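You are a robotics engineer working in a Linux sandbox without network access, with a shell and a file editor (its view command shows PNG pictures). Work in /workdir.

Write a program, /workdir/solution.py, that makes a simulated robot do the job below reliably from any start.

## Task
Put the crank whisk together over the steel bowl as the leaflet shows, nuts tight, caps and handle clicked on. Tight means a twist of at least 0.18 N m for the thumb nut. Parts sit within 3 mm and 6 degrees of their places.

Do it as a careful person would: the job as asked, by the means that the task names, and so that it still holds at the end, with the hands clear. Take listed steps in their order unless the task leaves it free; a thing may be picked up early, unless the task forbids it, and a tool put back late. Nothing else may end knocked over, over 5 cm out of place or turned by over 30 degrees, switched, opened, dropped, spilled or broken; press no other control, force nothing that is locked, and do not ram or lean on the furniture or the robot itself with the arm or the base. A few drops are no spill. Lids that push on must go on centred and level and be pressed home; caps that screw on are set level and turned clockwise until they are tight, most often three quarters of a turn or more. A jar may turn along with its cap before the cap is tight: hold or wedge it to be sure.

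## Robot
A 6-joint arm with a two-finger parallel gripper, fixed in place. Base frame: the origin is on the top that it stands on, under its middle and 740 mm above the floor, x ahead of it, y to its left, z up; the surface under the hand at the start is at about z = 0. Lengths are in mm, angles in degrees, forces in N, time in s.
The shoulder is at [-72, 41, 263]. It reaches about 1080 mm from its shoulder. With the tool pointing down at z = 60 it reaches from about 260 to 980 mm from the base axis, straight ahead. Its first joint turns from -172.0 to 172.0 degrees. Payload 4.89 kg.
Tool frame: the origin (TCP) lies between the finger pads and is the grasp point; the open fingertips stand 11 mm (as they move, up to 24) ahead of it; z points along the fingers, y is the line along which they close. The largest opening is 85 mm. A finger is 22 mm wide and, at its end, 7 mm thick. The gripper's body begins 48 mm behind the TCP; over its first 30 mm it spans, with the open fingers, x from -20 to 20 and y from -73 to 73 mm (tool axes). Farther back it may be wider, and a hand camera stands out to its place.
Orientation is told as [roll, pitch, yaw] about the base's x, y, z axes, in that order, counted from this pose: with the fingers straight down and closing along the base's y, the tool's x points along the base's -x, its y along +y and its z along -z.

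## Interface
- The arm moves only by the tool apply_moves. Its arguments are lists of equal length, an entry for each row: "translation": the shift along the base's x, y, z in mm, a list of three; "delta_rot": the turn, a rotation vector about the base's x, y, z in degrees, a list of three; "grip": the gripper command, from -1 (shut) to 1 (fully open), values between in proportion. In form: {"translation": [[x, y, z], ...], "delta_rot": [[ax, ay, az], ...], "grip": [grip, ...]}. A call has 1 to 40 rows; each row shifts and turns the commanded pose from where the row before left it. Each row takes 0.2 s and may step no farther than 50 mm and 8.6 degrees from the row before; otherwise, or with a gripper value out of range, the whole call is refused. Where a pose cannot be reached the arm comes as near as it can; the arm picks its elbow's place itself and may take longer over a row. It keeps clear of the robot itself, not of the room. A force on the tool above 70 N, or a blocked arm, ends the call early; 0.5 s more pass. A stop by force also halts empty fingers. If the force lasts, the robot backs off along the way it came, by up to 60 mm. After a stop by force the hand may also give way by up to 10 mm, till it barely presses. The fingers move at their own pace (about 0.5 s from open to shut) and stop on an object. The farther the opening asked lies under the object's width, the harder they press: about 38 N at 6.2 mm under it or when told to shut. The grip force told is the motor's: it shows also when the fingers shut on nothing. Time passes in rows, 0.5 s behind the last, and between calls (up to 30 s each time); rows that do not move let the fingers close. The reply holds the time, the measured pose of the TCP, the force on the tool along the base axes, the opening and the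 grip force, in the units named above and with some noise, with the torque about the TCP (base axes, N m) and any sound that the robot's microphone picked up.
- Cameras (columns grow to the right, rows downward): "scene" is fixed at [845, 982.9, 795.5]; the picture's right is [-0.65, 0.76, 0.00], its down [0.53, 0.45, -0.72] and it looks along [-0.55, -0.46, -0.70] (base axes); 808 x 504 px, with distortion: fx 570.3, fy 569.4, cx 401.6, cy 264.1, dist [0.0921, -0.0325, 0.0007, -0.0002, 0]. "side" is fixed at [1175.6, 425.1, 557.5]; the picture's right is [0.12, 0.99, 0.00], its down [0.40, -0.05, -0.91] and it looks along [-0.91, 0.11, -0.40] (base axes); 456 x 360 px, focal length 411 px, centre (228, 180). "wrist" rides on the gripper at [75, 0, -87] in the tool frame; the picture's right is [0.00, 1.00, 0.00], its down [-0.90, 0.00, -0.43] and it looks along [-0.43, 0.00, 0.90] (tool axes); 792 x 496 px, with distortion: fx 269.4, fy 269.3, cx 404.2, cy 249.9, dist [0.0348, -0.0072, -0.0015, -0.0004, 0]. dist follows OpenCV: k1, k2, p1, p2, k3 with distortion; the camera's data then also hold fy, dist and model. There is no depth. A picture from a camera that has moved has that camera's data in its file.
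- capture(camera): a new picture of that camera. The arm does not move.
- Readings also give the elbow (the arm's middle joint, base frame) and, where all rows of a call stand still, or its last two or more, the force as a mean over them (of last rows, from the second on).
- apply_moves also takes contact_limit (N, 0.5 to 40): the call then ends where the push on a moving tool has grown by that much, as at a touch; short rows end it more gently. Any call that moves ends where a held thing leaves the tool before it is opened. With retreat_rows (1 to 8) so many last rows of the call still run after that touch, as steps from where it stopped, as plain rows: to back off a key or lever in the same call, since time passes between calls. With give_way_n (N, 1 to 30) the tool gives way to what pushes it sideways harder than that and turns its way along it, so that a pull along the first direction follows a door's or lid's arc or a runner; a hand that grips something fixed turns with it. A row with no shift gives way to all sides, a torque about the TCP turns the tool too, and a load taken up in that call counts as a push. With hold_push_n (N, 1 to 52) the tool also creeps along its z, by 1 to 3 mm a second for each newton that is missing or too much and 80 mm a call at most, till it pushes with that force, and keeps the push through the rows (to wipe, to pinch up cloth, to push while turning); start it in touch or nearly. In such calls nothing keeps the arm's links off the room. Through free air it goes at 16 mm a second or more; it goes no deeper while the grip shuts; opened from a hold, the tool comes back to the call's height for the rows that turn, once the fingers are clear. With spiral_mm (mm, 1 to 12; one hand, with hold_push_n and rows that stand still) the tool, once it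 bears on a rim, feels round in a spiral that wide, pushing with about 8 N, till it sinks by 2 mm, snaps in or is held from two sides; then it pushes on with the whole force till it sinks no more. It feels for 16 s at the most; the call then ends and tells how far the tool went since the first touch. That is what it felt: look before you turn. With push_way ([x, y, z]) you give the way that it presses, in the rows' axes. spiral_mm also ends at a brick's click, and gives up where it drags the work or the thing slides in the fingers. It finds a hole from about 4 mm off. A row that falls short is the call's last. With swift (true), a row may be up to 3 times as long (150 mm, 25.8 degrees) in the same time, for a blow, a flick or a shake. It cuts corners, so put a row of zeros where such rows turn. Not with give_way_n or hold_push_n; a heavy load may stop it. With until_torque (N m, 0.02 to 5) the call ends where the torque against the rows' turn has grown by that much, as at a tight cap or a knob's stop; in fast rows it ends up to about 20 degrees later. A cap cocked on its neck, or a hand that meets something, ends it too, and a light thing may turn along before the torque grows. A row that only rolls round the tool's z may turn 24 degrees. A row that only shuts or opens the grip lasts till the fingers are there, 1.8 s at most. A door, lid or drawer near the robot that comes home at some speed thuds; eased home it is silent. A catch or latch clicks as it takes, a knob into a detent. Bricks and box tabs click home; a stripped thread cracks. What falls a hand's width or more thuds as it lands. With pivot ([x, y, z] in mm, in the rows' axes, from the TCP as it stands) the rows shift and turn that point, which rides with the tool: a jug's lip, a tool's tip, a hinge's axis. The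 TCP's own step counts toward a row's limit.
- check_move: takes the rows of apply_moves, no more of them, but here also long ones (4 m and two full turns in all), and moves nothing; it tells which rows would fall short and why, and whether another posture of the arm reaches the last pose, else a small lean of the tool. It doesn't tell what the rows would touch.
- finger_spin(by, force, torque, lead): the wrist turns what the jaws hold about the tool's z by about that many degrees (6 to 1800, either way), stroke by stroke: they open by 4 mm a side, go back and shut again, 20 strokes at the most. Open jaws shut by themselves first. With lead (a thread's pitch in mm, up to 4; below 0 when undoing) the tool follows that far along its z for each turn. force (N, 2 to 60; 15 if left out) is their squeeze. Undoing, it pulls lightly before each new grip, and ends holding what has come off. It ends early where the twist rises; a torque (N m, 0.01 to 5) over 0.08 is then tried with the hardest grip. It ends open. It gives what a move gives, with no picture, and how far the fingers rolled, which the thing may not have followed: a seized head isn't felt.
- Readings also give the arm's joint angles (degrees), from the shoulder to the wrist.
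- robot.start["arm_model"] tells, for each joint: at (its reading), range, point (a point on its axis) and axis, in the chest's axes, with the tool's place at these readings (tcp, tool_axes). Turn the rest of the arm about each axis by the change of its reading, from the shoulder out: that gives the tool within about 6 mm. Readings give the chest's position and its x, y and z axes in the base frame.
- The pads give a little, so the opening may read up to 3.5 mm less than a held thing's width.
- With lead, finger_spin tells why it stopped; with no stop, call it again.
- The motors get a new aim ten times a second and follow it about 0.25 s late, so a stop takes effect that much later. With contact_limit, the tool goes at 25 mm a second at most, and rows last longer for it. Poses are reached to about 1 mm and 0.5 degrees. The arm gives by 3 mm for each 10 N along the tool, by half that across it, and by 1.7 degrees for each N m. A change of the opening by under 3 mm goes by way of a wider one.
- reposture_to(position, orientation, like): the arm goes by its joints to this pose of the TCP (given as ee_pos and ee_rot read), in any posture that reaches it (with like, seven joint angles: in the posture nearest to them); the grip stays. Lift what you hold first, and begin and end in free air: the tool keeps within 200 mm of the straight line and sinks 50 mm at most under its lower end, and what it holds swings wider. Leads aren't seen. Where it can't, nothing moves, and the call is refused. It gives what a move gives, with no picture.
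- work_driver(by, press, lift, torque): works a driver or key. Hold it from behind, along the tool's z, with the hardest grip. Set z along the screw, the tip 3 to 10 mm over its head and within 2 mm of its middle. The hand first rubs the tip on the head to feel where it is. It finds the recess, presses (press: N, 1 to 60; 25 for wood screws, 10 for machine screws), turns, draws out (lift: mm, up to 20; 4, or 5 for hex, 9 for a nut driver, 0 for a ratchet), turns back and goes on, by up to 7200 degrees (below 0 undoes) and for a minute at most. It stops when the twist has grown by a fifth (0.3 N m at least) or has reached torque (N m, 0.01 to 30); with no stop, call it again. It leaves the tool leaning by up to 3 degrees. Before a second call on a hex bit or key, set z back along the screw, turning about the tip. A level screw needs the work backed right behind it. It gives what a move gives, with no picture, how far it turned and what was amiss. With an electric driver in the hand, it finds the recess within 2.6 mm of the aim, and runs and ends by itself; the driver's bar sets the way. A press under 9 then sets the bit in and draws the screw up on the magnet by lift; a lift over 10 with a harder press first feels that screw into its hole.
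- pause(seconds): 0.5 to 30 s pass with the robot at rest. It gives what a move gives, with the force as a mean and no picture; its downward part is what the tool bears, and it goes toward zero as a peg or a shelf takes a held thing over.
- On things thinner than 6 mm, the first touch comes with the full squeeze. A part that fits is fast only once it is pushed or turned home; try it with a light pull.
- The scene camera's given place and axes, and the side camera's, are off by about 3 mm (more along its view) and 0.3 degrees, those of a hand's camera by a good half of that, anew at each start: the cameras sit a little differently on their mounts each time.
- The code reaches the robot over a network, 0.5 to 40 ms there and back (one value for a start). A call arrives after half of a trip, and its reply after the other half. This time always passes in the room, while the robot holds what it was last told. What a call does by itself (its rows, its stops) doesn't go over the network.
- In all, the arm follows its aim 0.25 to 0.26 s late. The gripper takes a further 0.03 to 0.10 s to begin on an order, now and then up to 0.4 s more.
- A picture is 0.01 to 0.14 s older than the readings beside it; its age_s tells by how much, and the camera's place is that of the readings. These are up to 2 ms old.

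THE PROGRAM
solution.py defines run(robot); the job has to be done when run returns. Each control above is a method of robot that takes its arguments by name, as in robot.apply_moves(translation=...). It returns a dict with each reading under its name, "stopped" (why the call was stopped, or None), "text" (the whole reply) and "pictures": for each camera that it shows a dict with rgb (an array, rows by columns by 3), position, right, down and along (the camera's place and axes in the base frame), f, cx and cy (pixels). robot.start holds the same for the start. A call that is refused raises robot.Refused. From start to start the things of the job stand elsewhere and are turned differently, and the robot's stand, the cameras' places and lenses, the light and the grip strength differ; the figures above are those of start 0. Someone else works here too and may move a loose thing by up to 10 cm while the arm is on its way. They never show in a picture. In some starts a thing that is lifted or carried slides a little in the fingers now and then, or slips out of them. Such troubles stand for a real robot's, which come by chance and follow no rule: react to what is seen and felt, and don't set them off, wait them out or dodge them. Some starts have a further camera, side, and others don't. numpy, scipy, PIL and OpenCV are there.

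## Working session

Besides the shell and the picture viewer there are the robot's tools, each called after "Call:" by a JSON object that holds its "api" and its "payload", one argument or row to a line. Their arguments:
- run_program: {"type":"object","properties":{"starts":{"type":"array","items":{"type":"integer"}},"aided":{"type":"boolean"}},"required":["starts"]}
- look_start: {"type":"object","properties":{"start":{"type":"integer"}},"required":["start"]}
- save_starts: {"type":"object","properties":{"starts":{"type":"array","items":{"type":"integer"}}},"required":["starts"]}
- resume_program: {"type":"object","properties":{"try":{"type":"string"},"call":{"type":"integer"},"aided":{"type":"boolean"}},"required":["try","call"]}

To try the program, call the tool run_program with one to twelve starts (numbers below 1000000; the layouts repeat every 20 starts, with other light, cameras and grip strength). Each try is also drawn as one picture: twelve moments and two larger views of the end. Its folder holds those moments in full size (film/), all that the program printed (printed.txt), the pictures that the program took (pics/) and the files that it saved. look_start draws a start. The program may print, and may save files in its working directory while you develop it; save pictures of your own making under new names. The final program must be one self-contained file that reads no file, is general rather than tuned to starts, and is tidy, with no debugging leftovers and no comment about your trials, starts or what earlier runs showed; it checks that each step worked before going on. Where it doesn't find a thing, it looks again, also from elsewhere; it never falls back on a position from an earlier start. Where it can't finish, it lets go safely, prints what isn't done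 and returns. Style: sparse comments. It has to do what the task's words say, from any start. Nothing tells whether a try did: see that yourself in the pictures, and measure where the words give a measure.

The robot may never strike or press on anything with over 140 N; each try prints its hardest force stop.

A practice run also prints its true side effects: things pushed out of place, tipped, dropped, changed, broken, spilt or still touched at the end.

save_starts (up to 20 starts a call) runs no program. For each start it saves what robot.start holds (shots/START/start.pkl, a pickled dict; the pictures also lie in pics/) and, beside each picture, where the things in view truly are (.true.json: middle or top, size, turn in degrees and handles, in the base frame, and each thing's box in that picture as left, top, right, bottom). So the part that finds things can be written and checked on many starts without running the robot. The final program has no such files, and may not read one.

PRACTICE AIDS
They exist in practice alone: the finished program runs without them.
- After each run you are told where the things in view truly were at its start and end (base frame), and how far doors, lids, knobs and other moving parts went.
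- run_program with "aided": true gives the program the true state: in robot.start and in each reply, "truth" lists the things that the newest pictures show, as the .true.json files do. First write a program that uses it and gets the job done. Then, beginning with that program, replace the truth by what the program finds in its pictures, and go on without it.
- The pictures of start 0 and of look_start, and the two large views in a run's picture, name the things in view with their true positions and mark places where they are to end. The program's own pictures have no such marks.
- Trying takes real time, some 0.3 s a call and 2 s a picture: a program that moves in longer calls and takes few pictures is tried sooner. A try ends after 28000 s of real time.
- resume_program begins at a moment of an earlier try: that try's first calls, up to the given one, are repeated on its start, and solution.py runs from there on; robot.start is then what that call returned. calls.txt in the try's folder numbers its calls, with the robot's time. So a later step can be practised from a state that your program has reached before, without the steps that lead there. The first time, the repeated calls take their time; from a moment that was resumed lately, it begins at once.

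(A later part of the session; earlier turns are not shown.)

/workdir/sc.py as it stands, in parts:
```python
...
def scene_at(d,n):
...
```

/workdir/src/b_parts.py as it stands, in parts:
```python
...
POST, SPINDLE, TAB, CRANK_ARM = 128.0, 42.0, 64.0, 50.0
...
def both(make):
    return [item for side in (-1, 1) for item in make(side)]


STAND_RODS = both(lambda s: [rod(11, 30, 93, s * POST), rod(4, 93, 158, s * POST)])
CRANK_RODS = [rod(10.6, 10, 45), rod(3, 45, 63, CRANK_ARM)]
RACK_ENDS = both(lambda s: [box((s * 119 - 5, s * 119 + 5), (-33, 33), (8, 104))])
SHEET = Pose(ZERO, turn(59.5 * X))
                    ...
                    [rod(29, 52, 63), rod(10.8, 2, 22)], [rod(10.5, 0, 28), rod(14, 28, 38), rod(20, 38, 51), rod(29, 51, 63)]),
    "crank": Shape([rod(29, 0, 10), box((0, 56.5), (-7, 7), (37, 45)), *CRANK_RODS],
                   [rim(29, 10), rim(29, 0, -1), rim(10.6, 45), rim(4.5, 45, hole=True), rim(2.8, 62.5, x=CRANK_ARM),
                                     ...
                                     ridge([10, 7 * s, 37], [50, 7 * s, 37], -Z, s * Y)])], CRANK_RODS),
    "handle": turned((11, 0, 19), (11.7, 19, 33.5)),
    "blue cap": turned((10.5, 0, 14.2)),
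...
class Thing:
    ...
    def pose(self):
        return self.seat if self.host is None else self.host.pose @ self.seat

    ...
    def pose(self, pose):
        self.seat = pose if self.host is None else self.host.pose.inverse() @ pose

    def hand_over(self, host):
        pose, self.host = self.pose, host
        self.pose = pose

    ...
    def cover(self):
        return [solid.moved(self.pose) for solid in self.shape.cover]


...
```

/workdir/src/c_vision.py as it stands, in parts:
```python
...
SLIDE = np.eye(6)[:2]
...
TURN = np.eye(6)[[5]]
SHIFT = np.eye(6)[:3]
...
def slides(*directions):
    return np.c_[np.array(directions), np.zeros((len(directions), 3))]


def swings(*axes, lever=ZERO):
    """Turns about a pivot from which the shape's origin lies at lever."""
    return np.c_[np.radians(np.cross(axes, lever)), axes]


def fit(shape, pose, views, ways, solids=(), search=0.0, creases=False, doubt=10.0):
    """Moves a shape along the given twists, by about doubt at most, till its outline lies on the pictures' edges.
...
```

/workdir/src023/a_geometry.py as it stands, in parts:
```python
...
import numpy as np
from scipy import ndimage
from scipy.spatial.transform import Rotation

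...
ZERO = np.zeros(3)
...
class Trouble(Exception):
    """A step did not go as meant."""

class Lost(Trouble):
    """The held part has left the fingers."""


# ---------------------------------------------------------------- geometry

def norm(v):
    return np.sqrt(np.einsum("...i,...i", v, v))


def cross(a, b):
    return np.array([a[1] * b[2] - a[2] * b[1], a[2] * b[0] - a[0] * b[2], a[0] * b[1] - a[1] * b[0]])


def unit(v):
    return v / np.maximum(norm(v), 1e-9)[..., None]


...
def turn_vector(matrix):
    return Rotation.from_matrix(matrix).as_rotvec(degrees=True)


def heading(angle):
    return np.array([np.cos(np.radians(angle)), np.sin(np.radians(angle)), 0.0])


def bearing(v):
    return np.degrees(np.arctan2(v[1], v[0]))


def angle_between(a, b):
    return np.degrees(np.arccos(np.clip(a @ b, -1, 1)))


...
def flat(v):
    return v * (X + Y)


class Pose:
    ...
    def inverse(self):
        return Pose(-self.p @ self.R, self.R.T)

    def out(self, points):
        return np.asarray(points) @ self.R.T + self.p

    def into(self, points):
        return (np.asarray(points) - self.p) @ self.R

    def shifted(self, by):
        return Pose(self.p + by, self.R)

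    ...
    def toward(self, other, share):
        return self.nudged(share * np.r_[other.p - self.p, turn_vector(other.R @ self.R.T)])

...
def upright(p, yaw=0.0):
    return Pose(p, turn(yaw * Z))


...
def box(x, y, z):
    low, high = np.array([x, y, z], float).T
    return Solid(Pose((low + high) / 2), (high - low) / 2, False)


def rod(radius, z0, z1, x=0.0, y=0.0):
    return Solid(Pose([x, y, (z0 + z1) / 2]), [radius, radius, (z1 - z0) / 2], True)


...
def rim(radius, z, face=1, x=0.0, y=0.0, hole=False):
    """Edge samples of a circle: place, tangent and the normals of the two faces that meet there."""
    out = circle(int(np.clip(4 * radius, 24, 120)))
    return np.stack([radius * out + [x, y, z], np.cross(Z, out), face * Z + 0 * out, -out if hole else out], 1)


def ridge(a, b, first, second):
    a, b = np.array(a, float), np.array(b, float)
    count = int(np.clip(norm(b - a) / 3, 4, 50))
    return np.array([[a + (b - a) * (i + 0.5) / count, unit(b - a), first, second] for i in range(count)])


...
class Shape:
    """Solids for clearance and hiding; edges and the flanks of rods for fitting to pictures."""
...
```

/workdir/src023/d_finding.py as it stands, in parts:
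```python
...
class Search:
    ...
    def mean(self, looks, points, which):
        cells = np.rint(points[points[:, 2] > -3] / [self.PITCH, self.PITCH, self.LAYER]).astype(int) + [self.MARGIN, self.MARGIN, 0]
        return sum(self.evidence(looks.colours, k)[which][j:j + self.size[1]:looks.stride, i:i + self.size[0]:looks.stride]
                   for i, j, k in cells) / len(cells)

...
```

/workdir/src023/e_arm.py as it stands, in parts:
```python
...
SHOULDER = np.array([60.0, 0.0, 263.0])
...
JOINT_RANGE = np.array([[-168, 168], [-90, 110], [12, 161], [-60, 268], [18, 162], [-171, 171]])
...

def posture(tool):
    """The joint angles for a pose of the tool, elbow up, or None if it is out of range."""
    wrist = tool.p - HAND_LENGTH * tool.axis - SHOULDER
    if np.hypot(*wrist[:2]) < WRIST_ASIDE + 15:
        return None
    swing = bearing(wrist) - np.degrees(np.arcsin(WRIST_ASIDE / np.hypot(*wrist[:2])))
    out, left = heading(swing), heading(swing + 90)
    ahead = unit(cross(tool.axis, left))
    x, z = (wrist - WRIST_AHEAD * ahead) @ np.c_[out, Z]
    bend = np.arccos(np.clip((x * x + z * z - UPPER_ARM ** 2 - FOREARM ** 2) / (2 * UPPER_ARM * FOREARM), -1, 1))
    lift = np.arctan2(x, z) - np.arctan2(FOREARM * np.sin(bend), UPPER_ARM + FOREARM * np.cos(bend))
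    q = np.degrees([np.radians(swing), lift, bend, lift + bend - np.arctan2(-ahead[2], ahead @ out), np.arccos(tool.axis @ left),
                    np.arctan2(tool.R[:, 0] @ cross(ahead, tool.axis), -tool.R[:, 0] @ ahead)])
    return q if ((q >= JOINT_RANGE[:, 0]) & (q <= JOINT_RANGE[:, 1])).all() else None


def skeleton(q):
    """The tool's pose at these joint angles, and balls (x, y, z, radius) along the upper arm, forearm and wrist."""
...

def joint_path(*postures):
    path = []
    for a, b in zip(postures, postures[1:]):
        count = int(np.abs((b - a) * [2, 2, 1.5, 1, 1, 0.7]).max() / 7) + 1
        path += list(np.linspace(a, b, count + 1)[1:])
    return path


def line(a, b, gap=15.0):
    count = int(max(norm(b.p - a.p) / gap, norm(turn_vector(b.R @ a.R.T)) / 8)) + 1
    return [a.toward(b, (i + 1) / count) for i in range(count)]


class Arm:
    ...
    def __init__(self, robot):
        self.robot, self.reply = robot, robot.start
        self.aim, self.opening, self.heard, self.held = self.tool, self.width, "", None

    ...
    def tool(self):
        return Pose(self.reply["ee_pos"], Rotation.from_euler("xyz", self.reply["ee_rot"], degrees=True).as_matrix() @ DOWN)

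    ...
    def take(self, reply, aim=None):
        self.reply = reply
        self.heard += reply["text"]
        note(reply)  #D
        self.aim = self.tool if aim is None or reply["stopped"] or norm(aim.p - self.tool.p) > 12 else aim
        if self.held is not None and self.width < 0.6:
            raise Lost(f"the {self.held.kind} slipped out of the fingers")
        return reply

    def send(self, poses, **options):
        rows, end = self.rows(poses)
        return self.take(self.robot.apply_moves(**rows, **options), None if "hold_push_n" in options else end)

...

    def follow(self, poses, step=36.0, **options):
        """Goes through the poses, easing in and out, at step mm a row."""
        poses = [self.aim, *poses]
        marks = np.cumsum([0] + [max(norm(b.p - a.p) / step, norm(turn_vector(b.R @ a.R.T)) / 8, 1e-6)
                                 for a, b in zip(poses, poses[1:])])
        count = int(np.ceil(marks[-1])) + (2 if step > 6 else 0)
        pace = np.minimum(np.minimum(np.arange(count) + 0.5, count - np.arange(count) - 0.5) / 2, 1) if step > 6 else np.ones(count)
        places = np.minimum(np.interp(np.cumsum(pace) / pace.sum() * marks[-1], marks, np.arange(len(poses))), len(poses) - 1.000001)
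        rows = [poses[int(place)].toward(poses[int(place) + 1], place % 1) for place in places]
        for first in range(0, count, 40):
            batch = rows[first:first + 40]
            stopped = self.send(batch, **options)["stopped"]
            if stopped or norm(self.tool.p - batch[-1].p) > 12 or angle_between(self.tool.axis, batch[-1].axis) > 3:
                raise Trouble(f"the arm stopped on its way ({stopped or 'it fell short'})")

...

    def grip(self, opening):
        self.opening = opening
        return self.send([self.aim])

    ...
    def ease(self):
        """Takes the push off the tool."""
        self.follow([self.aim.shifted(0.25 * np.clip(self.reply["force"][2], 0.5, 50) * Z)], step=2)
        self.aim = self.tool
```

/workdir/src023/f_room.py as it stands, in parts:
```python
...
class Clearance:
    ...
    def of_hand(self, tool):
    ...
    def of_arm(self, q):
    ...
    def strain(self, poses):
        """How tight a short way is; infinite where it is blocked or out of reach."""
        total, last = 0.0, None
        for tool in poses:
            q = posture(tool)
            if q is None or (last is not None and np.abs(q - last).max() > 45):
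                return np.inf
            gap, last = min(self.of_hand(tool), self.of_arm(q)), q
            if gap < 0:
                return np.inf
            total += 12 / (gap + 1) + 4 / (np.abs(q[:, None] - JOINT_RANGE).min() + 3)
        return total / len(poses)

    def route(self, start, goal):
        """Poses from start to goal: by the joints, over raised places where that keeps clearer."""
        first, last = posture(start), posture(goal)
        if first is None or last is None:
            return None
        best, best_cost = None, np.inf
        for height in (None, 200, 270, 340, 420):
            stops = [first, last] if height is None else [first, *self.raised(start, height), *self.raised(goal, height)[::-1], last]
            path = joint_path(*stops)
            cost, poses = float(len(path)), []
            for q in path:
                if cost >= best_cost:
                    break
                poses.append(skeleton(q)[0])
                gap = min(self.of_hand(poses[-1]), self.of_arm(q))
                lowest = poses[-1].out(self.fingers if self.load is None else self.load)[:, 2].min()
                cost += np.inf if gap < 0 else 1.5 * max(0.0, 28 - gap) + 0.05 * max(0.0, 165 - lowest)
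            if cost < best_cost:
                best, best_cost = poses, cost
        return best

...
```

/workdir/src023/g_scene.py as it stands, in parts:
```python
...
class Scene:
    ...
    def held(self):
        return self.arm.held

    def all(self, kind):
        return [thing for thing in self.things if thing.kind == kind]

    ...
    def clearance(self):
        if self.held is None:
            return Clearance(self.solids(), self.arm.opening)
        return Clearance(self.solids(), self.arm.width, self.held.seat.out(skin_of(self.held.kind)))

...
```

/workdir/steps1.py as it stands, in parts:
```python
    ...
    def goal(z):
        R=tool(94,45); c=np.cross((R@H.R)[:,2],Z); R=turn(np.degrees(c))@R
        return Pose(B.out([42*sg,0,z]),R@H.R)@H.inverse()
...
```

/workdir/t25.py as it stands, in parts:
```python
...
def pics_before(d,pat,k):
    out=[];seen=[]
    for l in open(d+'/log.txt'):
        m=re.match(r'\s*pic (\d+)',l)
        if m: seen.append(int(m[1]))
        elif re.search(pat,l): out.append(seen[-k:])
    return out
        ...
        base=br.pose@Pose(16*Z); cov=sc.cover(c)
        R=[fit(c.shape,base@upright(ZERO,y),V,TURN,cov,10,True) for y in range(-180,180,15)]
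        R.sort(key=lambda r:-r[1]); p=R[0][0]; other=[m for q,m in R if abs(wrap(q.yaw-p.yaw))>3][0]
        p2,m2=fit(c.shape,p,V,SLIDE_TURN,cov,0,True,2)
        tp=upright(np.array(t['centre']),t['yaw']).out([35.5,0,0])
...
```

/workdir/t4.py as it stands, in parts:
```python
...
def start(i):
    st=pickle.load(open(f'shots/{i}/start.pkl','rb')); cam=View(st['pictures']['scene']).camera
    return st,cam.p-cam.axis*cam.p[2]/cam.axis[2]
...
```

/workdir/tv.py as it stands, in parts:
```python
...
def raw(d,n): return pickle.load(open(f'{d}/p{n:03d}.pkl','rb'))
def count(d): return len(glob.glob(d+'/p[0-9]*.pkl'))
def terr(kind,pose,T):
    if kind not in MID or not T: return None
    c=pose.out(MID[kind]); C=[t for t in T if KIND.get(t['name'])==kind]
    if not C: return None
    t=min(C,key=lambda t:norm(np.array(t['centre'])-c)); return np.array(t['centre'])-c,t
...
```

View /workdir/v/a.png

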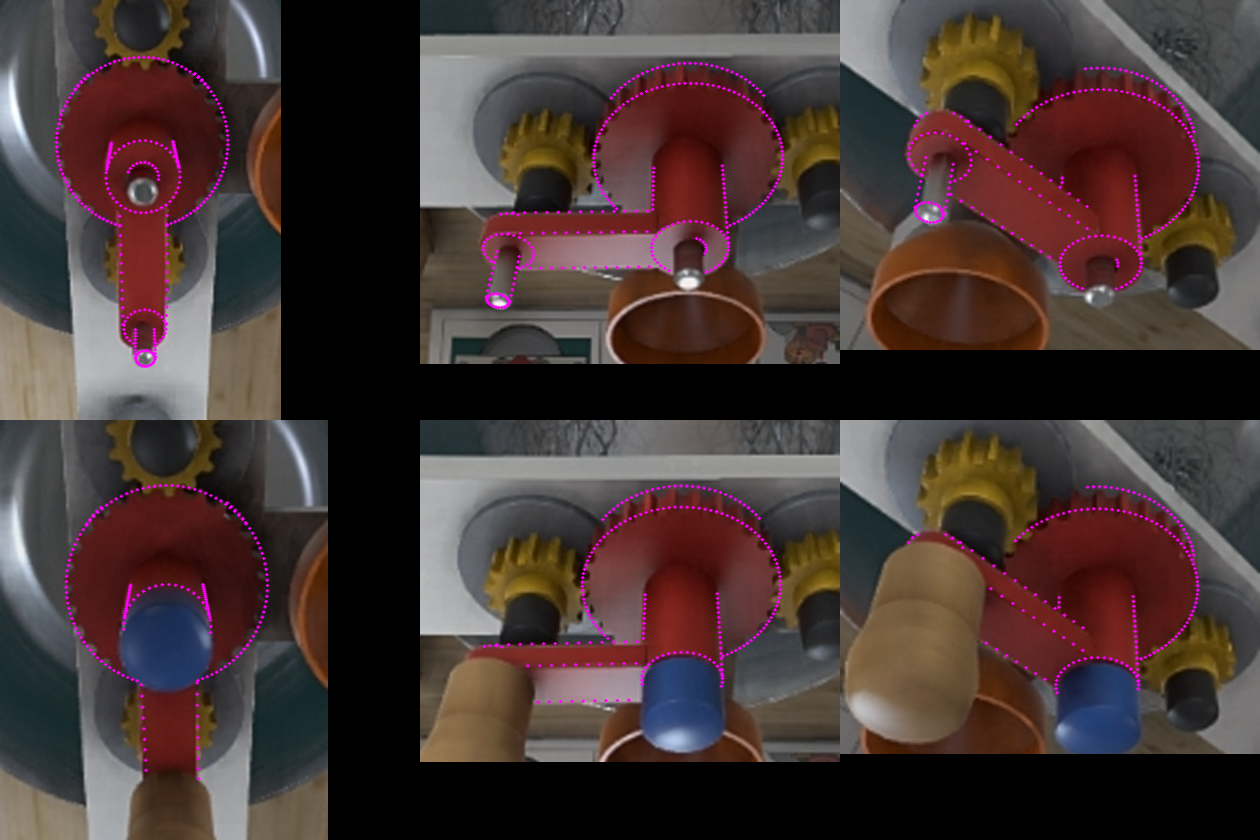

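```bash
cd /workdir && python3 - <<'E'
p='/workdir/src/b_parts.py'; s=open(p).read()
a=s.index('    "crank": Shape('); b=s.index('    "handle": turned')
s=s[:a]+'''    "crank": Shape(CRANK_SOLIDS, [rim(29, 10), rim(29, 0, -1), rim(10.6, 45), rim(4.5, 45, hole=True), LEVER.edges], CRANK_SOLIDS[2:]),
'''+s[b:]
s=s.replace('''CRANK_RODS = [rod(10.6, 10, 45), rod(3, 45, 63, CRANK_ARM)]
''','''CRANK_SOLIDS = [rod(29, 0, 10), box((0, 56.5), (-7, 7), (37, 45)), rod(10.6, 10, 45), rod(3, 45, 63, CRANK_ARM)]
LEVER = Shape(CRANK_SOLIDS, [rim(2.8, 62.5, x=CRANK_ARM), *[
    edge for z, face in ((45, 1), (37, -1)) for edge in (
        np.roll(rim(6.8, z, face, CRANK_ARM), 7, 0)[:14],
        *both(lambda s: [ridge([10, 7 * s, z], [50, 7 * s, z], face * Z, s * Y, 1.5)]))]], CRANK_SOLIDS[3:])
''')
open(p,'w').write(s)
p='/workdir/src/a_geometry.py'; s=open(p).read()
s=s.replace('''def ridge(a, b, first, second):''','''def ridge(a, b, first, second, gap=3.0):''').replace("norm(b - a) / 3, 4, 50","norm(b - a) / gap, 4, 50")
open(p,'w').write(s)
E
sed -i 's/R=\[fit(c.shape,base/R=[fit(LEVER,base/; s/p2,m2=fit(c.shape,p,V/p2,m2=fit(LEVER,p,V/' t25.py; python3 t25.py
cat > t26.py <<'E'
from t25 import *
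rows={}
for d in sorted(glob.glob('runs/023*')):
    run=[]
    for n in range(1,count(d)+2):
        H=[] if n>count(d) else [(k,Pose(a,R)) for k,a,R,h in raw(d,n)['state']['things'] if h==-1]
        if H: run.append(n); continue
        if len(run)>=3:
            sc,v=scene_at(d,run[0]); t=sc.held; k=t.kind
            if k in sys.argv[1:]:
                lev=unit(cross(Z,v.tool.R[:,1])); wide=k in('ring','bowl')
                p,m=fit(t.shape,t.pose,[v],SLIDE if wide else slides(lev),sc.cover(t),6,True,2 if wide else 1)
                if m<.3: p=t.pose
                def ways(tool,pose):
                    x,y,z=tool.R.T
                    return (SHIFT,3) if wide else (np.r_[slides(x,z),swings(y,lever=pose.p-tool.out(15*Z))],3) if k=='whisk' else (slides(Z),5)
                w,db=ways(v.tool,p); pb,_=fit(t.shape,p,[v],w,sc.cover(t),0,True,db); bias=p.inverse()@pb
                seat=v.tool.inverse()@p; sc,w2=scene_at(d,run[2]); t=sc.held; p0=w2.tool@seat; w,db=ways(w2.tool,p0)
                pa,m2=fit(t.shape,p0,[w2],w,sc.cover(t),7,True,db); pd=pa@bias.inverse()
                E=[terr(k,q,w2.truth) for q in (p0,pa,pd)]
                if E[0] is not None and norm(E[0][0])<30:
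                    R=upright(ZERO,bearing(w2.tool.R[:,1])-90).R
                    rows.setdefault(k,[]).append(np.r_[E[0][0]@R,E[1][0]@R,E[2][0]@R])
                    if k in('ring','bowl','whisk') or norm(E[0][0])>2 or norm(E[1][0])>2: print(d[14:],k,run[2],*[(e[0]@R).round(1) for e in E],round(m,2),round(m2,2),'tilt',E[0][1]['tilt'],*[round(q.tilt,1) for q in (p0,pa,pd)])
        run=[]
for k,r in rows.items(): r=np.array(r); print(k,len(r),'mean',r.mean(0).round(1),'sd',r.std(0).round(1))
E
python3 t26.py ring bowl whisk
```

```text
start12 true yaw -0.4 err 0.2 0.66 0.18 | 0.6 0.71 pin [-0.33 -0.02] [-0.11  0.83]
start12 true yaw -0.4 err -0.6 0.61 0.2 | -0.0 0.66 pin [0.01 0.08] [ 0.05 -0.27]
start3 true yaw 0.6 err 0.8 0.46 0.22 | -0.8 0.59 pin [0.94 0.69] [-0.36  1.29]
start3 true yaw 1.6 err 1.1 0.54 0.22 | -0.5 0.69 pin [0.3  1.09] [-0.06  1.02]
start4 true yaw -5.6 err 0.9 0.46 0.18 | -0.5 0.52 pin [0.03 0.4 ] [-0.93  1.35]
start5 true yaw -0.0 err 0.1 0.46 0.27 | -0.5 0.5 pin [-0.3  -0.94] [-0.31  0.49]
start5 true yaw 2.0 err 1.5 0.57 0.24 | -0.6 0.66 pin [ 1.41 -0.32] [ 1.04 -0.27]
start8 true yaw -0.8 err 1.1 0.36 0.28 | -1.0 0.58 pin [-0.04  0.44] [-1.23  0.31]
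start8 true yaw 1.2 err 0.8 0.42 0.2 | -0.1 0.42 pin [-1.06  0.68] [-0.66  0.38]
start9 true yaw -3.7 err 0.5 0.49 0.19 | -0.8 0.54 pin [ 0.57 -0.54] [0.28 0.64]
start9 true yaw -2.7 err -0.2 0.7 0.2 | 0.2 0.74 pin [-0.76  0.49] [-0.71  0.46]
1 ring 20 [-0.2 -0.3 -0.6] [ 0.2 -1.  -2.1] [-0.  -0.3 -0.5] 0.54 0.84 tilt 0 0.0 0.0 0.0
1 bowl 31 [-1.7  2.2  1.3] [-0.9  4.2  1.4] [-0.7  5.6  3.3] 0.43 0.57 tilt 0 1.2 1.2 1.2
1 whisk 79 [-0.2 -0.2  0.3] [-0.1 -0.2  0.6] [-1.  -0.2 -0.6] 0.67 0.61 tilt 0 0.2 0.2 0.6
1 whisk 87 [ 1.4  0.7 -2.1] [-0.1  0.7 -2.7] [-3.2  0.7 -8.6] 0.66 0.63 tilt 12 5.5 5.9 7.4
1 whisk 95 [-0.2 -0.5  2.2] [-1.  -0.5  0.9] [-1.7 -0.5  1.4] 0.97 0.83 tilt 0 0.5 1.5 2.8
12 ring 20 [ 1.   0.2 -0.8] [ 0.2  1.  -1.1] [ 0.4  0.5 -0. ] 0.65 0.67 tilt 1 0.4 0.4 0.4
12 bowl 30 [-1.   2.4  2.5] [0.5 0.5 2.5] [0.7 1.6 4.6] 0.32 0.32 tilt 1 0.4 0.4 0.4
12 whisk 67 [-0.6 -0.1  1.1] [ 0.3 -0.1  1.6] [-2.1 -0.1 -1.3] 0.64 0.6 tilt 0 0.2 1.9 1.7
12 whisk 75 [0.2 0.1 1.1] [0.2 0.1 1.6] [0.9 0.1 1.8] 0.79 0.73 tilt 1 0.2 0.1 1.1
14 ring 24 [ 0.5 -0.2 -0. ] [ 0.6 -0.6 -0.7] [ 0.5 -0.2  0.1] 0.7 0.81 tilt 0 0.1 0.1 0.1
14 bowl 29 [-0.1  2.2  0.9] [-1.6  1.1 -0.3] [-1.6  1.5  0.8] 0.39 0.6 tilt 1 0.8 0.8 0.8
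2 ring 20 [ 0.3 -0.1  0.4] [ 0.3 -0.7 -0.8] [ 0.6 -0.1  0.4] 0.68 0.93 tilt 0 0.1 0.1 0.1
2 bowl 25 [-0.9  2.   1.2] [-3.4  0.5  0.6] [-2.8  1.8  2.4] 0.41 0.69 tilt 0 0.7 0.7 0.7
3 ring 25 [-0.1  0.   0.6] [ 0.1 -0.7 -1. ] [-0.3  0.1  0.7] 0.39 0.85 tilt 0 0.4 0.4 0.4
3 bowl 30 [0.2 4.1 0.8] [-2.3  1.  -0.3] [-2.3  1.2 -0.1] 0.42 0.67 tilt 3 1.3 1.3 1.3
3 whisk 66 [-0.2  0.1  1.4] [1.3 0.1 1.7] [1.4 0.1 1.2] 0.7 0.7 tilt 3 3.3 0.5 0.2
3 whisk 74 [-0.7 -0.9 -0.7] [ 0.3 -0.9  0.8] [-2.5 -0.9 -2.7] 0.62 0.6 tilt 0 0.1 0.9 3.1
4 ring 20 [-0.3 -0.   0.4] [-0.1 -0.6 -0.7] [-0.4 -0.   0.4] 0.56 0.82 tilt 0 0.2 0.2 0.2
4 bowl 25 [-1.   4.4  1.7] [-2.1  1.5  0.1] [-1.9  1.2  0.6] 0.32 0.69 tilt 1 1.4 1.4 1.4
4 whisk 61 [-0.3 -0.2  0.8] [ 0.  -0.2  2.5] [-1.5 -0.2 -0.2] 0.67 0.7 tilt 0 0.1 0.5 1.6
4 whisk 69 [-0.9  0.4  1.5] [-0.8  0.3  0. ] [-0.5  0.4  1.3] 0.25 0.46 tilt 86 85.2 86.5 85.0
4 whisk 77 [-0.1  0.7  0.2] [1.3 0.7 2.9] [0.1 0.7 0.2] 0.44 0.67 tilt 1 0.1 1.4 0.3
5 ring 20 [0.9 0.4 0.4] [ 0.2 -0.6 -0.9] [0.6 0.3 0.6] 0.62 0.83 tilt 0 0.1 0.1 0.1
5 bowl 25 [-0.2  3.9 -5.7] [-3.4 -2.2 -5. ] [-3.4 -1.9 -4.8] 0.62 0.47 tilt 1 1.2 1.2 1.2
5 whisk 66 [-0.3 -0.5  1.6] [ 0.9 -0.5  1.8] [ 0.8 -0.5  0.8] 0.73 0.59 tilt 1 0.3 1.6 1.8
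5 whisk 74 [-2.6 -0.3  1.7] [-5.1 -0.3 -1.2] [-10.9  -0.3  -3.8] 0.57 0.63 tilt 8 4.3 3.1 2.3
8 ring 20 [ 0.2  0.2 -0.3] [ 0.2  0.  -0.6] [ 0.1  0.2 -0.3] 0.78 0.75 tilt 0 0.3 0.3 0.3
8 bowl 25 [-0.2  6.5  2.2] [-1.   5.5  2.5] [-0.7  6.8  3.3] 0.38 0.57 tilt 1 0.2 0.2 0.2
8 whisk 61 [ 0.1 -0.4 -0.7] [-1.  -0.4  3.1] [-1.3 -0.4  0.5] 0.39 0.54 tilt 4 4.5 5.4 4.3
8 whisk 69 [-0.9  0.1  0.2] [0.5 0.1 0.1] [ 0.4  0.1 -0.2] 0.8 0.65 tilt 1 0.3 1.6 1.1
9 ring 20 [ 3.8  0.6 -4.7] [-2.  -1.8 -3.9] [-1.3 -1.1 -2.9] 0.63 0.2 tilt 6 5.4 5.4 5.4
9 bowl 30 [0.9 5.1 2.4] [0.3 5.  1.1] [0.5 5.3 2. ] 0.33 0.59 tilt 1 0.4 0.4 0.4
9 whisk 72 [-0.3  0.  -0.4] [0.3 0.  1.5] [-0.3  0.   0.1] 0.84 0.69 tilt 0 0.3 0.8 0.2
9 whisk 80 [-0.4 -0.5 -0.7] [-1.2 -0.5  1.9] [ 0.6 -0.5  0.3] 0.66 0.62 tilt 0 0.3 2.4 0.9
9 whisk 88 [-0.2 -0.7  1.9] [-0.1 -0.7  1.8] [-0.1 -0.7  2.2] 0.73 0.6 tilt 1 0.3 0.5 0.3
ring 9 mean [ 0.7  0.1 -0.5 -0.  -0.6 -1.3  0.  -0.1 -0.2] sd [1.2 0.3 1.5 0.7 0.7 1.  0.6 0.4 1. ]
bowl 9 mean [-0.5  3.6  0.8 -1.6  1.9  0.3 -1.4  2.6  1.3] sd [0.7 1.5 2.4 1.3 2.4 2.1 1.4 2.6 2.6]
whisk 17 mean [-0.4 -0.1  0.6 -0.2 -0.1  1.1 -1.2 -0.1 -0.4] sd [0.7 0.4 1.1 1.4 0.4 1.4 2.7 0.4 2.5]
```

```bash
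cd /workdir && sed -i "s/return (SHIFT,3) if wide.*/return (slides(Z),5)/; s/SLIDE if wide else slides(lev)/slides(lev)/; s/2 if wide else 1)/1)/; s/if k in('ring','bowl','whisk') or norm(E\[0\]\[0\])>2 or norm(E\[1\]\[0\])>2/if abs(E[0][0][2])>2.5 or abs(E[2][0][2])>2/" t26.py && python3 t26.py ring bowl whisk spacer nut gear cap bridge funnel crank handle "blue cap"; cat > t27.py <<'E'
from t25 import *
for d in sorted(glob.glob('runs/023*')):
    ns=pics_before(d,'measure bowl',3)
    if not ns: continue
    ns=ns[0]; sc,v=scene_at(d,ns[-1]+1); T={KIND.get(t['name']):np.array(t['centre']) for t in pic(d,ns[-1]).truth}
    st=sc.all('stand')[0]; b=sc.all('bowl')[0]
    n=max(n for n in range(1,ns[0]) if any(k=='bowl' and h==-1 for k,a,R,h in raw(d,n)['state']['things']))
    s2,w=scene_at(d,n); e,t=terr('bowl',s2.held.pose,w.truth); P=s2.held.pose
    tr=Pose(P.p+e,P.R)
    print(d[9:],'ring',(T['ring']-T['stand'])[:2],'bowl',(T['bowl']-T['stand'])[:2],'meas',(b.pose.p-st.pose.p)[:2],'| TCP in true bowl',tr.into(w.tool.p),w.width)
E
python3 t27.py
```

```text
1 whisk 95 [-0.2 -0.5  2.2] [-0.2 -0.5  2.2] [-0.2 -0.5  2.2] 0.97 0.81 tilt 0 0.5 0.5 0.5
1 gear 108 [ 2.7 -0.3 -0.3] [ 2.7 -0.3 -8.6] [ 2.7 -0.3 -8.3] 0.53 0.23 tilt 3 0.2 0.2 0.2
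12 whisk 67 [-0.6 -0.1  1.1] [-0.6 -0.1  2.2] [-0.7 -0.1  2.2] 0.64 0.65 tilt 0 0.2 0.2 0.2
3 whisk 66 [-0.2  0.1  1.4] [-0.2  0.1  3.1] [-0.3  0.1  3.1] 0.7 0.62 tilt 3 3.3 3.3 3.3
4 bowl 25 [1.4 0.4 1.7] [ 1.4  0.4 -3.1] [ 1.4  0.4 -2.8] 0.24 0.57 tilt 1 1.4 1.4 1.4
5 bowl 25 [ 0.7 -0.7 -5.7] [ 0.7 -0.7 -2.1] [ 0.7 -0.7 -1.6] 0.24 0.41 tilt 1 1.2 1.2 1.2
5 spacer 33 [-1.4 -0.4 -1.6] [-1.4 -0.4  7.2] [-1.4 -0.4  6.9] 0.81 0.32 tilt 1 0.2 0.2 0.2
5 whisk 66 [-0.3 -0.5  1.6] [-0.3 -0.5  2. ] [-0.4 -0.5  2. ] 0.73 0.66 tilt 1 0.3 0.3 0.3
8 bowl 25 [2.7 0.8 2.2] [ 2.7  0.8 -2.2] [ 2.7  0.8 -2.3] 0.24 0.49 tilt 1 0.2 0.2 0.2
9 ring 20 [ 3.1  0.1 -4.6] [ 3.1  0.1 -9.1] [ 3.2  0.1 -8.2] 0.42 0.1 tilt 6 5.4 5.4 5.4
9 bowl 30 [-0.5  0.5  2.4] [-0.5  0.5 -1.4] [-0.5  0.5 -2.4] 0.28 0.46 tilt 1 0.4 0.4 0.4
9 gear 96 [0.3 0.2 3.7] [ 0.3  0.2 -0.1] [ 0.3  0.2 -0. ] 0.38 0.52 tilt 1 1.0 1.0 1.0
ring 9 mean [ 0.6  0.  -0.5  0.6  0.  -1.2  0.6  0.  -0.7] sd [1.  0.2 1.5 1.  0.2 2.8 1.  0.2 2.7]
bowl 9 mean [-0.6  0.2  0.8 -0.6  0.2 -1.6 -0.6  0.2 -1. ] sd [1.7 0.5 2.4 1.7 0.5 0.7 1.7 0.5 1.3]
spacer 17 mean [-0.4 -0.   0.1 -0.4 -0.   0.5 -0.4 -0.   0.5] sd [0.4 0.4 0.6 0.4 0.4 1.7 0.4 0.4 1.6]
bridge 8 mean [-0.2  0.1  0.  -0.2  0.1 -0.2 -0.2  0.1 -0.3] sd [0.4 0.3 0.4 0.4 0.3 0.4 0.4 0.3 0.3]
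nut 61 mean [-0.5  0.   0.2 -0.5  0.   0.1 -0.5  0.   0. ] sd [0.4 0.3 0.3 0.4 0.3 0.4 0.4 0.3 0.4]
whisk 17 mean [-0.4 -0.1  0.6 -0.4 -0.1  0.9 -0.4 -0.1  1. ] sd [0.7 0.4 1.1 0.7 0.4 1.1 0.7 0.5 1.1]
gear 15 mean [ 0.2  0.1  0.3  0.2  0.1 -0.5  0.2  0.1 -0.3] sd [0.8 0.3 1.1 0.8 0.3 2.2 0.8 0.3 2.1]
cap 15 mean [-0.2 -0.1  0.1 -0.2 -0.1 -0.  -0.2 -0.1 -0. ] sd [0.4 0.3 0.4 0.4 0.3 0.3 0.4 0.3 0.3]
funnel 6 mean [-0.6  0.2 -0.1 -0.6  0.2 -0.  -0.6  0.2 -0. ] sd [0.2 0.3 0.4 0.2 0.3 0.4 0.2 0.3 0.4]
crank 7 mean [-0.  -0.5 -0.2 -0.  -0.5 -0.4 -0.  -0.5 -0.4] sd [0.4 0.5 0.5 0.4 0.5 0.8 0.4 0.5 0.8]
start1 ring [0. 0.] bowl [ 0. -1.] meas [-0.54 -0.01] | TCP in true bowl [ 97.56   1.3  103.46] 4.9
start12 ring [-1.  2.] bowl [0. 3.] meas [0.32 2.04] | TCP in true bowl [ 97.76  -1.31 101.78] 2.6
start14 ring [-1. -1.] bowl [-2. -1.] meas [-1.76 -0.52] | TCP in true bowl [ 98.27  -1.35 101.15] 4.7
start2 ring [0. 0.] bowl [ 0. -1.] meas [ 0.47 -0.3 ] | TCP in true bowl [ 98.76  -0.32 101.39] 4.9
start3 ring [ 2. -2.] bowl [ 1. -2.] meas [ 0.77 -1.59] | TCP in true bowl [99.86  1.73 99.32] 4.0
start4 ring [1. 0.] bowl [0. 0.] meas [-0.6   0.31] | TCP in true bowl [ 97.4    2.43 101.43] 4.6
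start5 ring [2. 0.] bowl [2. 0.] meas [ 0.68 -0.05] | TCP in true bowl [ 98.81   1.44 108.59] 5.0
start8 ring [2. 0.] bowl [3. 0.] meas [ 3.16 -0.27] | TCP in true bowl [ 97.67   2.53 100.61] 4.4
start9 ring [-2. -1.] bowl [-3.  0.] meas [-2.51 -0.01] | TCP in true bowl [99.6  -1.82 99.72] 4.9
```

```bash
cd /workdir
python3 - <<'E'
p='/workdir/src/a_geometry.py'; s=open(p).read()
s=s.replace('''class Lost(Trouble):
    """The held part has left the fingers."""


''','')
s=s.replace('''from scipy import ndimage
''','''from scipy import ndimage, sparse
from scipy.sparse.csgraph import dijkstra
''')
open(p,'w').write(s)

p='/workdir/src/e_arm.py'; s=open(p).read()
s=s.replace('''def posture(tool):
    """The joint angles for a pose of the tool, elbow up, or None if it is out of range."""''','''def leeway(q):
    return np.minimum(q - JOINT_RANGE[:, 0], JOINT_RANGE[:, 1] - q).min()


def posture(tool, slack=0.0):
    """The joint angles for a pose of the tool, elbow up, or None if it is out of range."""''')
s=s.replace('''    return q if ((q >= JOINT_RANGE[:, 0]) & (q <= JOINT_RANGE[:, 1])).all() else None''','''    return q if leeway(q) >= -slack else None''')
a=s.index('def joint_path'); b=s.index('def line(')
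s=s[:a]+s[b:]
s=s.replace('''self.aim, self.opening, self.heard, self.held = self.tool, self.width, "", None''','''self.aim, self.opening, self.heard, self.held, self.lost = self.tool, self.width, "", None, None''')
s=s.replace('''        if self.held is not None and self.width < 0.6:
            raise Lost(f"the {self.held.kind} slipped out of the fingers")
''','''        if self.held is not None and (self.width < 0.6 or "left the tool" in (reply["stopped"] or "")):
            self.lost = self.let_go(None)
            raise Trouble(f"the {self.lost.kind} slipped out of the fingers")
''')
s=s.replace('''    def send(self, poses''','''    def let_go(self, host):
        thing, self.held = self.held, None
        thing.hand_over(host)
        return thing

    def send(self, poses''')
a=s.index('    def follow('); b=s.index('    def grip(')
s=s[:a]+'''    def follow(self, poses, step, **options):
        """Goes through the poses, easing in and out, at step mm a row (one number, or one for each pose)."""
        steps, poses = np.broadcast_to(step, len(poses)), [self.aim, *poses]
        marks = np.cumsum([0] + [max(norm(b.p - a.p) / step, norm(turn_vector(b.R @ a.R.T)) / np.clip(step / 3, 2, 8), 1e-6)
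                                 for a, b, step in zip(poses, poses[1:], steps)])
        ramp = 2 if steps.max() > 6 else 0
        count = int(np.ceil(marks[-1])) + ramp
        pace = np.minimum(np.minimum(np.arange(count) + 0.5, count - np.arange(count) - 0.5) / max(ramp, 0.5), 1)
        places = np.minimum(np.interp(np.cumsum(pace) / pace.sum() * marks[-1], marks, np.arange(len(poses))), len(poses) - 1.000001)
        rows = [poses[int(place)].toward(poses[int(place) + 1], place % 1) for place in places]
        for first in range(0, count, 40):
            batch = rows[first:first + 40]
            stopped = self.send(batch, **options)["stopped"]
            if stopped or norm(self.tool.p - batch[-1].p) > 12 or angle_between(self.tool.axis, batch[-1].axis) > 3:
                raise Trouble(f"the arm stopped on its way ({stopped or 'it fell short'})")

    def feel(self, goal, limit, step=4.0):
        """Goes straight to a pose unless something is in the way; tells whether it got there."""
        return not self.send(line(self.aim, goal, step)[:40], contact_limit=limit)["stopped"] and norm(self.tool.p - goal.p) < 5

    def settle(self, goal, within=0.5):
        """Corrects the pose till the measured one is over the goal, or the tool bears on something."""
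        for attempt in range(10):
            error = self.tool.p - goal.p
            there = norm(error[:2]) < within and abs(error[2]) < 2 * within + 0.3 and norm(turn_vector(self.tool.R @ goal.R.T)) < 0.4
            if there or norm(np.array(self.reply["force"])) > 7:
                return
            drift = self.tool.p - self.aim.p
            self.aim = Pose(self.aim.p + np.where(np.abs(drift) > 1.3, 0.8, 0.35) * drift, self.tool.R)
            if not self.feel(goal.shifted(0.2 * heading(137 * attempt)), 10, 3):
                return

'''+s[b:]
s=s.replace("0.25 * np.clip(self.reply[\"force\"][2], 0.5, 50) * Z)], step=2)","0.2 * np.clip(self.reply[\"force\"][2], 0.5, 30) * Z)], 2)")
open(p,'w').write(s)

p='/workdir/src/f_room.py'; s=open(p).read()
a=s.index('    def route(')
s=s[:a]+'''    def gap(self, tool):
        q = posture(tool, 30)
        return -99.0 if q is None else min(self.of_hand(tool), self.of_arm(q), 10 * leeway(q))

    def lowest(self, tool):
        return min(tool.out(points)[:, 2].min() for points in (self.fingers, self.hand, self.load) if points is not None)


class Lattice:
    """Poses round the joints' straight way from start to goal: shifted to the sides, and to several heights."""
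    ASIDE, LEVELS = np.arange(-200, 201, 50.0), np.array([70, 105, 140, 175, 210, 250, 290, 340, 400])

    def __init__(self, clearance, start, goal):
        first, last = posture(start, np.inf), posture(goal, np.inf)
        count = int(np.abs((last - first) * [2, 2, 1.5, 1, 1, 0.7]).max() / 7) + 2
        self.clearance, self.spine = clearance, [start, *(skeleton(q)[0] for q in np.linspace(first, last, count + 1)[1:-1]), goal]
        lows = np.array([clearance.lowest(tool) for tool in self.spine])
        self.levels = np.unique([*self.LEVELS[np.abs(self.LEVELS[:, None] - lows[[0, -1]]).min(1) > 12], *lows[[0, -1]]])
        chord = flat(goal.p - start.p)
        aside = unit(cross(Z, chord) if norm(chord) > 60 else flat(goal.p - SHOULDER))
        ground = np.array([tool.p - low * Z for tool, low in zip(self.spine, lows)])[:, None] + self.ASIDE[:, None] * aside
        self.places = ground[:, :, None] + self.levels[:, None] * Z
        self.nodes = np.arange(self.places[..., 0].size).reshape(self.places.shape[:3])
        self.ends = [self.nodes[i, len(self.ASIDE) // 2, np.searchsorted(self.levels, lows[i])] for i in (0, -1)]

    def pose(self, node):
        index = np.unravel_index(node, self.nodes.shape)
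        return Pose(self.places[index], self.spine[index[0]].R)

    def links(self):
        """The nodes at both ends of each link, and its length, in which turning counts too."""
        padded = np.pad(self.nodes, 1, constant_values=-1)
        pairs = np.hstack([[self.nodes.ravel(), np.roll(padded, shift, (0, 1, 2))[1:-1, 1:-1, 1:-1].ravel()]
                           for shift in itertools.product((0, -1), (-1, 0, 1), (-1, 0, 1)) if any(shift)])
        a, b = pairs[:, pairs[1] >= 0]
        turned_by = np.cumsum([0] + [norm(turn_vector(u.R @ v.R.T)) for u, v in zip(self.spine, self.spine[1:])])
        spots = np.c_[self.places.reshape(-1, 3), np.repeat(3 * turned_by, self.nodes[0].size)]
        return a, b, norm(spots[b] - spots[a]) + 1

    def way(self, tolls):
        """The cheapest clear way with the gap before each of its poses, or None; gaps are worked out only where needed."""
        (a, b, lengths), (start, goal) = self.links(), self.ends
        gaps = np.full(self.nodes.size, np.nan)
        gaps[start] = self.clearance.gap(self.pose(start))
        least, guesses, narrows = min(gaps[start] - 0.5, 0), np.full(self.nodes.size, 99.0), np.full(len(a), np.nan)

        def price(gap):
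            return np.where(gap < least, np.inf, (np.maximum(25 - gap, 0) / 5) ** 3)

        for _ in range(200):
            gap = np.where(np.isnan(gaps), guesses, gaps)
            rates = tolls.ravel() + price(gap)
            weights = lengths * (1 + (rates[a] + rates[b]) / 2 + price(np.nan_to_num(narrows, nan=99.0)))
            cost, before = dijkstra(sparse.csr_matrix((weights, (a, b)), 2 * gaps.shape), indices=start, return_predecessors=True)
            if cost[goal] == np.inf:
                return None
            path = [goal]
            while path[0] != start:
                path.insert(0, before[path[0]])
            fresh = [node for node in path if np.isnan(gaps[node])]
            for node in fresh:
                gaps[node] = self.clearance.gap(self.pose(node))
                if gaps[node] < 20 and self.clearance.of_hand(self.pose(node)) <= gaps[node]:
                    below = slice(node - node % len(self.levels), node)
                    guesses[below] = np.minimum(guesses[below], max(gaps[node], 1))
            if fresh:
                continue
            used = [np.flatnonzero((a == u) & (b == v))[0] for u, v in zip(path, path[1:])]
            unsure = [i for i in used if np.isnan(narrows[i]) and gaps[a[i]] + gaps[b[i]] < lengths[i] + 10]
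            for i in unsure:
                narrows[i] = min(map(self.clearance.gap, line(self.pose(a[i]), self.pose(b[i]), 10)))
            if all(narrows[i] > min(gaps[a[i]], gaps[b[i]], 25) - 3 and narrows[i] >= least for i in unsure):
                return [self.pose(node) for node in path[1:]], np.fmin(np.minimum(gaps[a], gaps[b]), narrows)[used]
        return None
'''
s=s.replace("4 / (np.abs(q[:, None] - JOINT_RANGE).min() + 3)","4 / (leeway(q) + 3)")
open(p,'w').write(s)
E
grep -n "joint_path\|Lost\|raised" src/*.py
```

```text
src/i_job.py:81:                for pose in Clearance.raised(self.arm.aim, 340)[::-1]:
```

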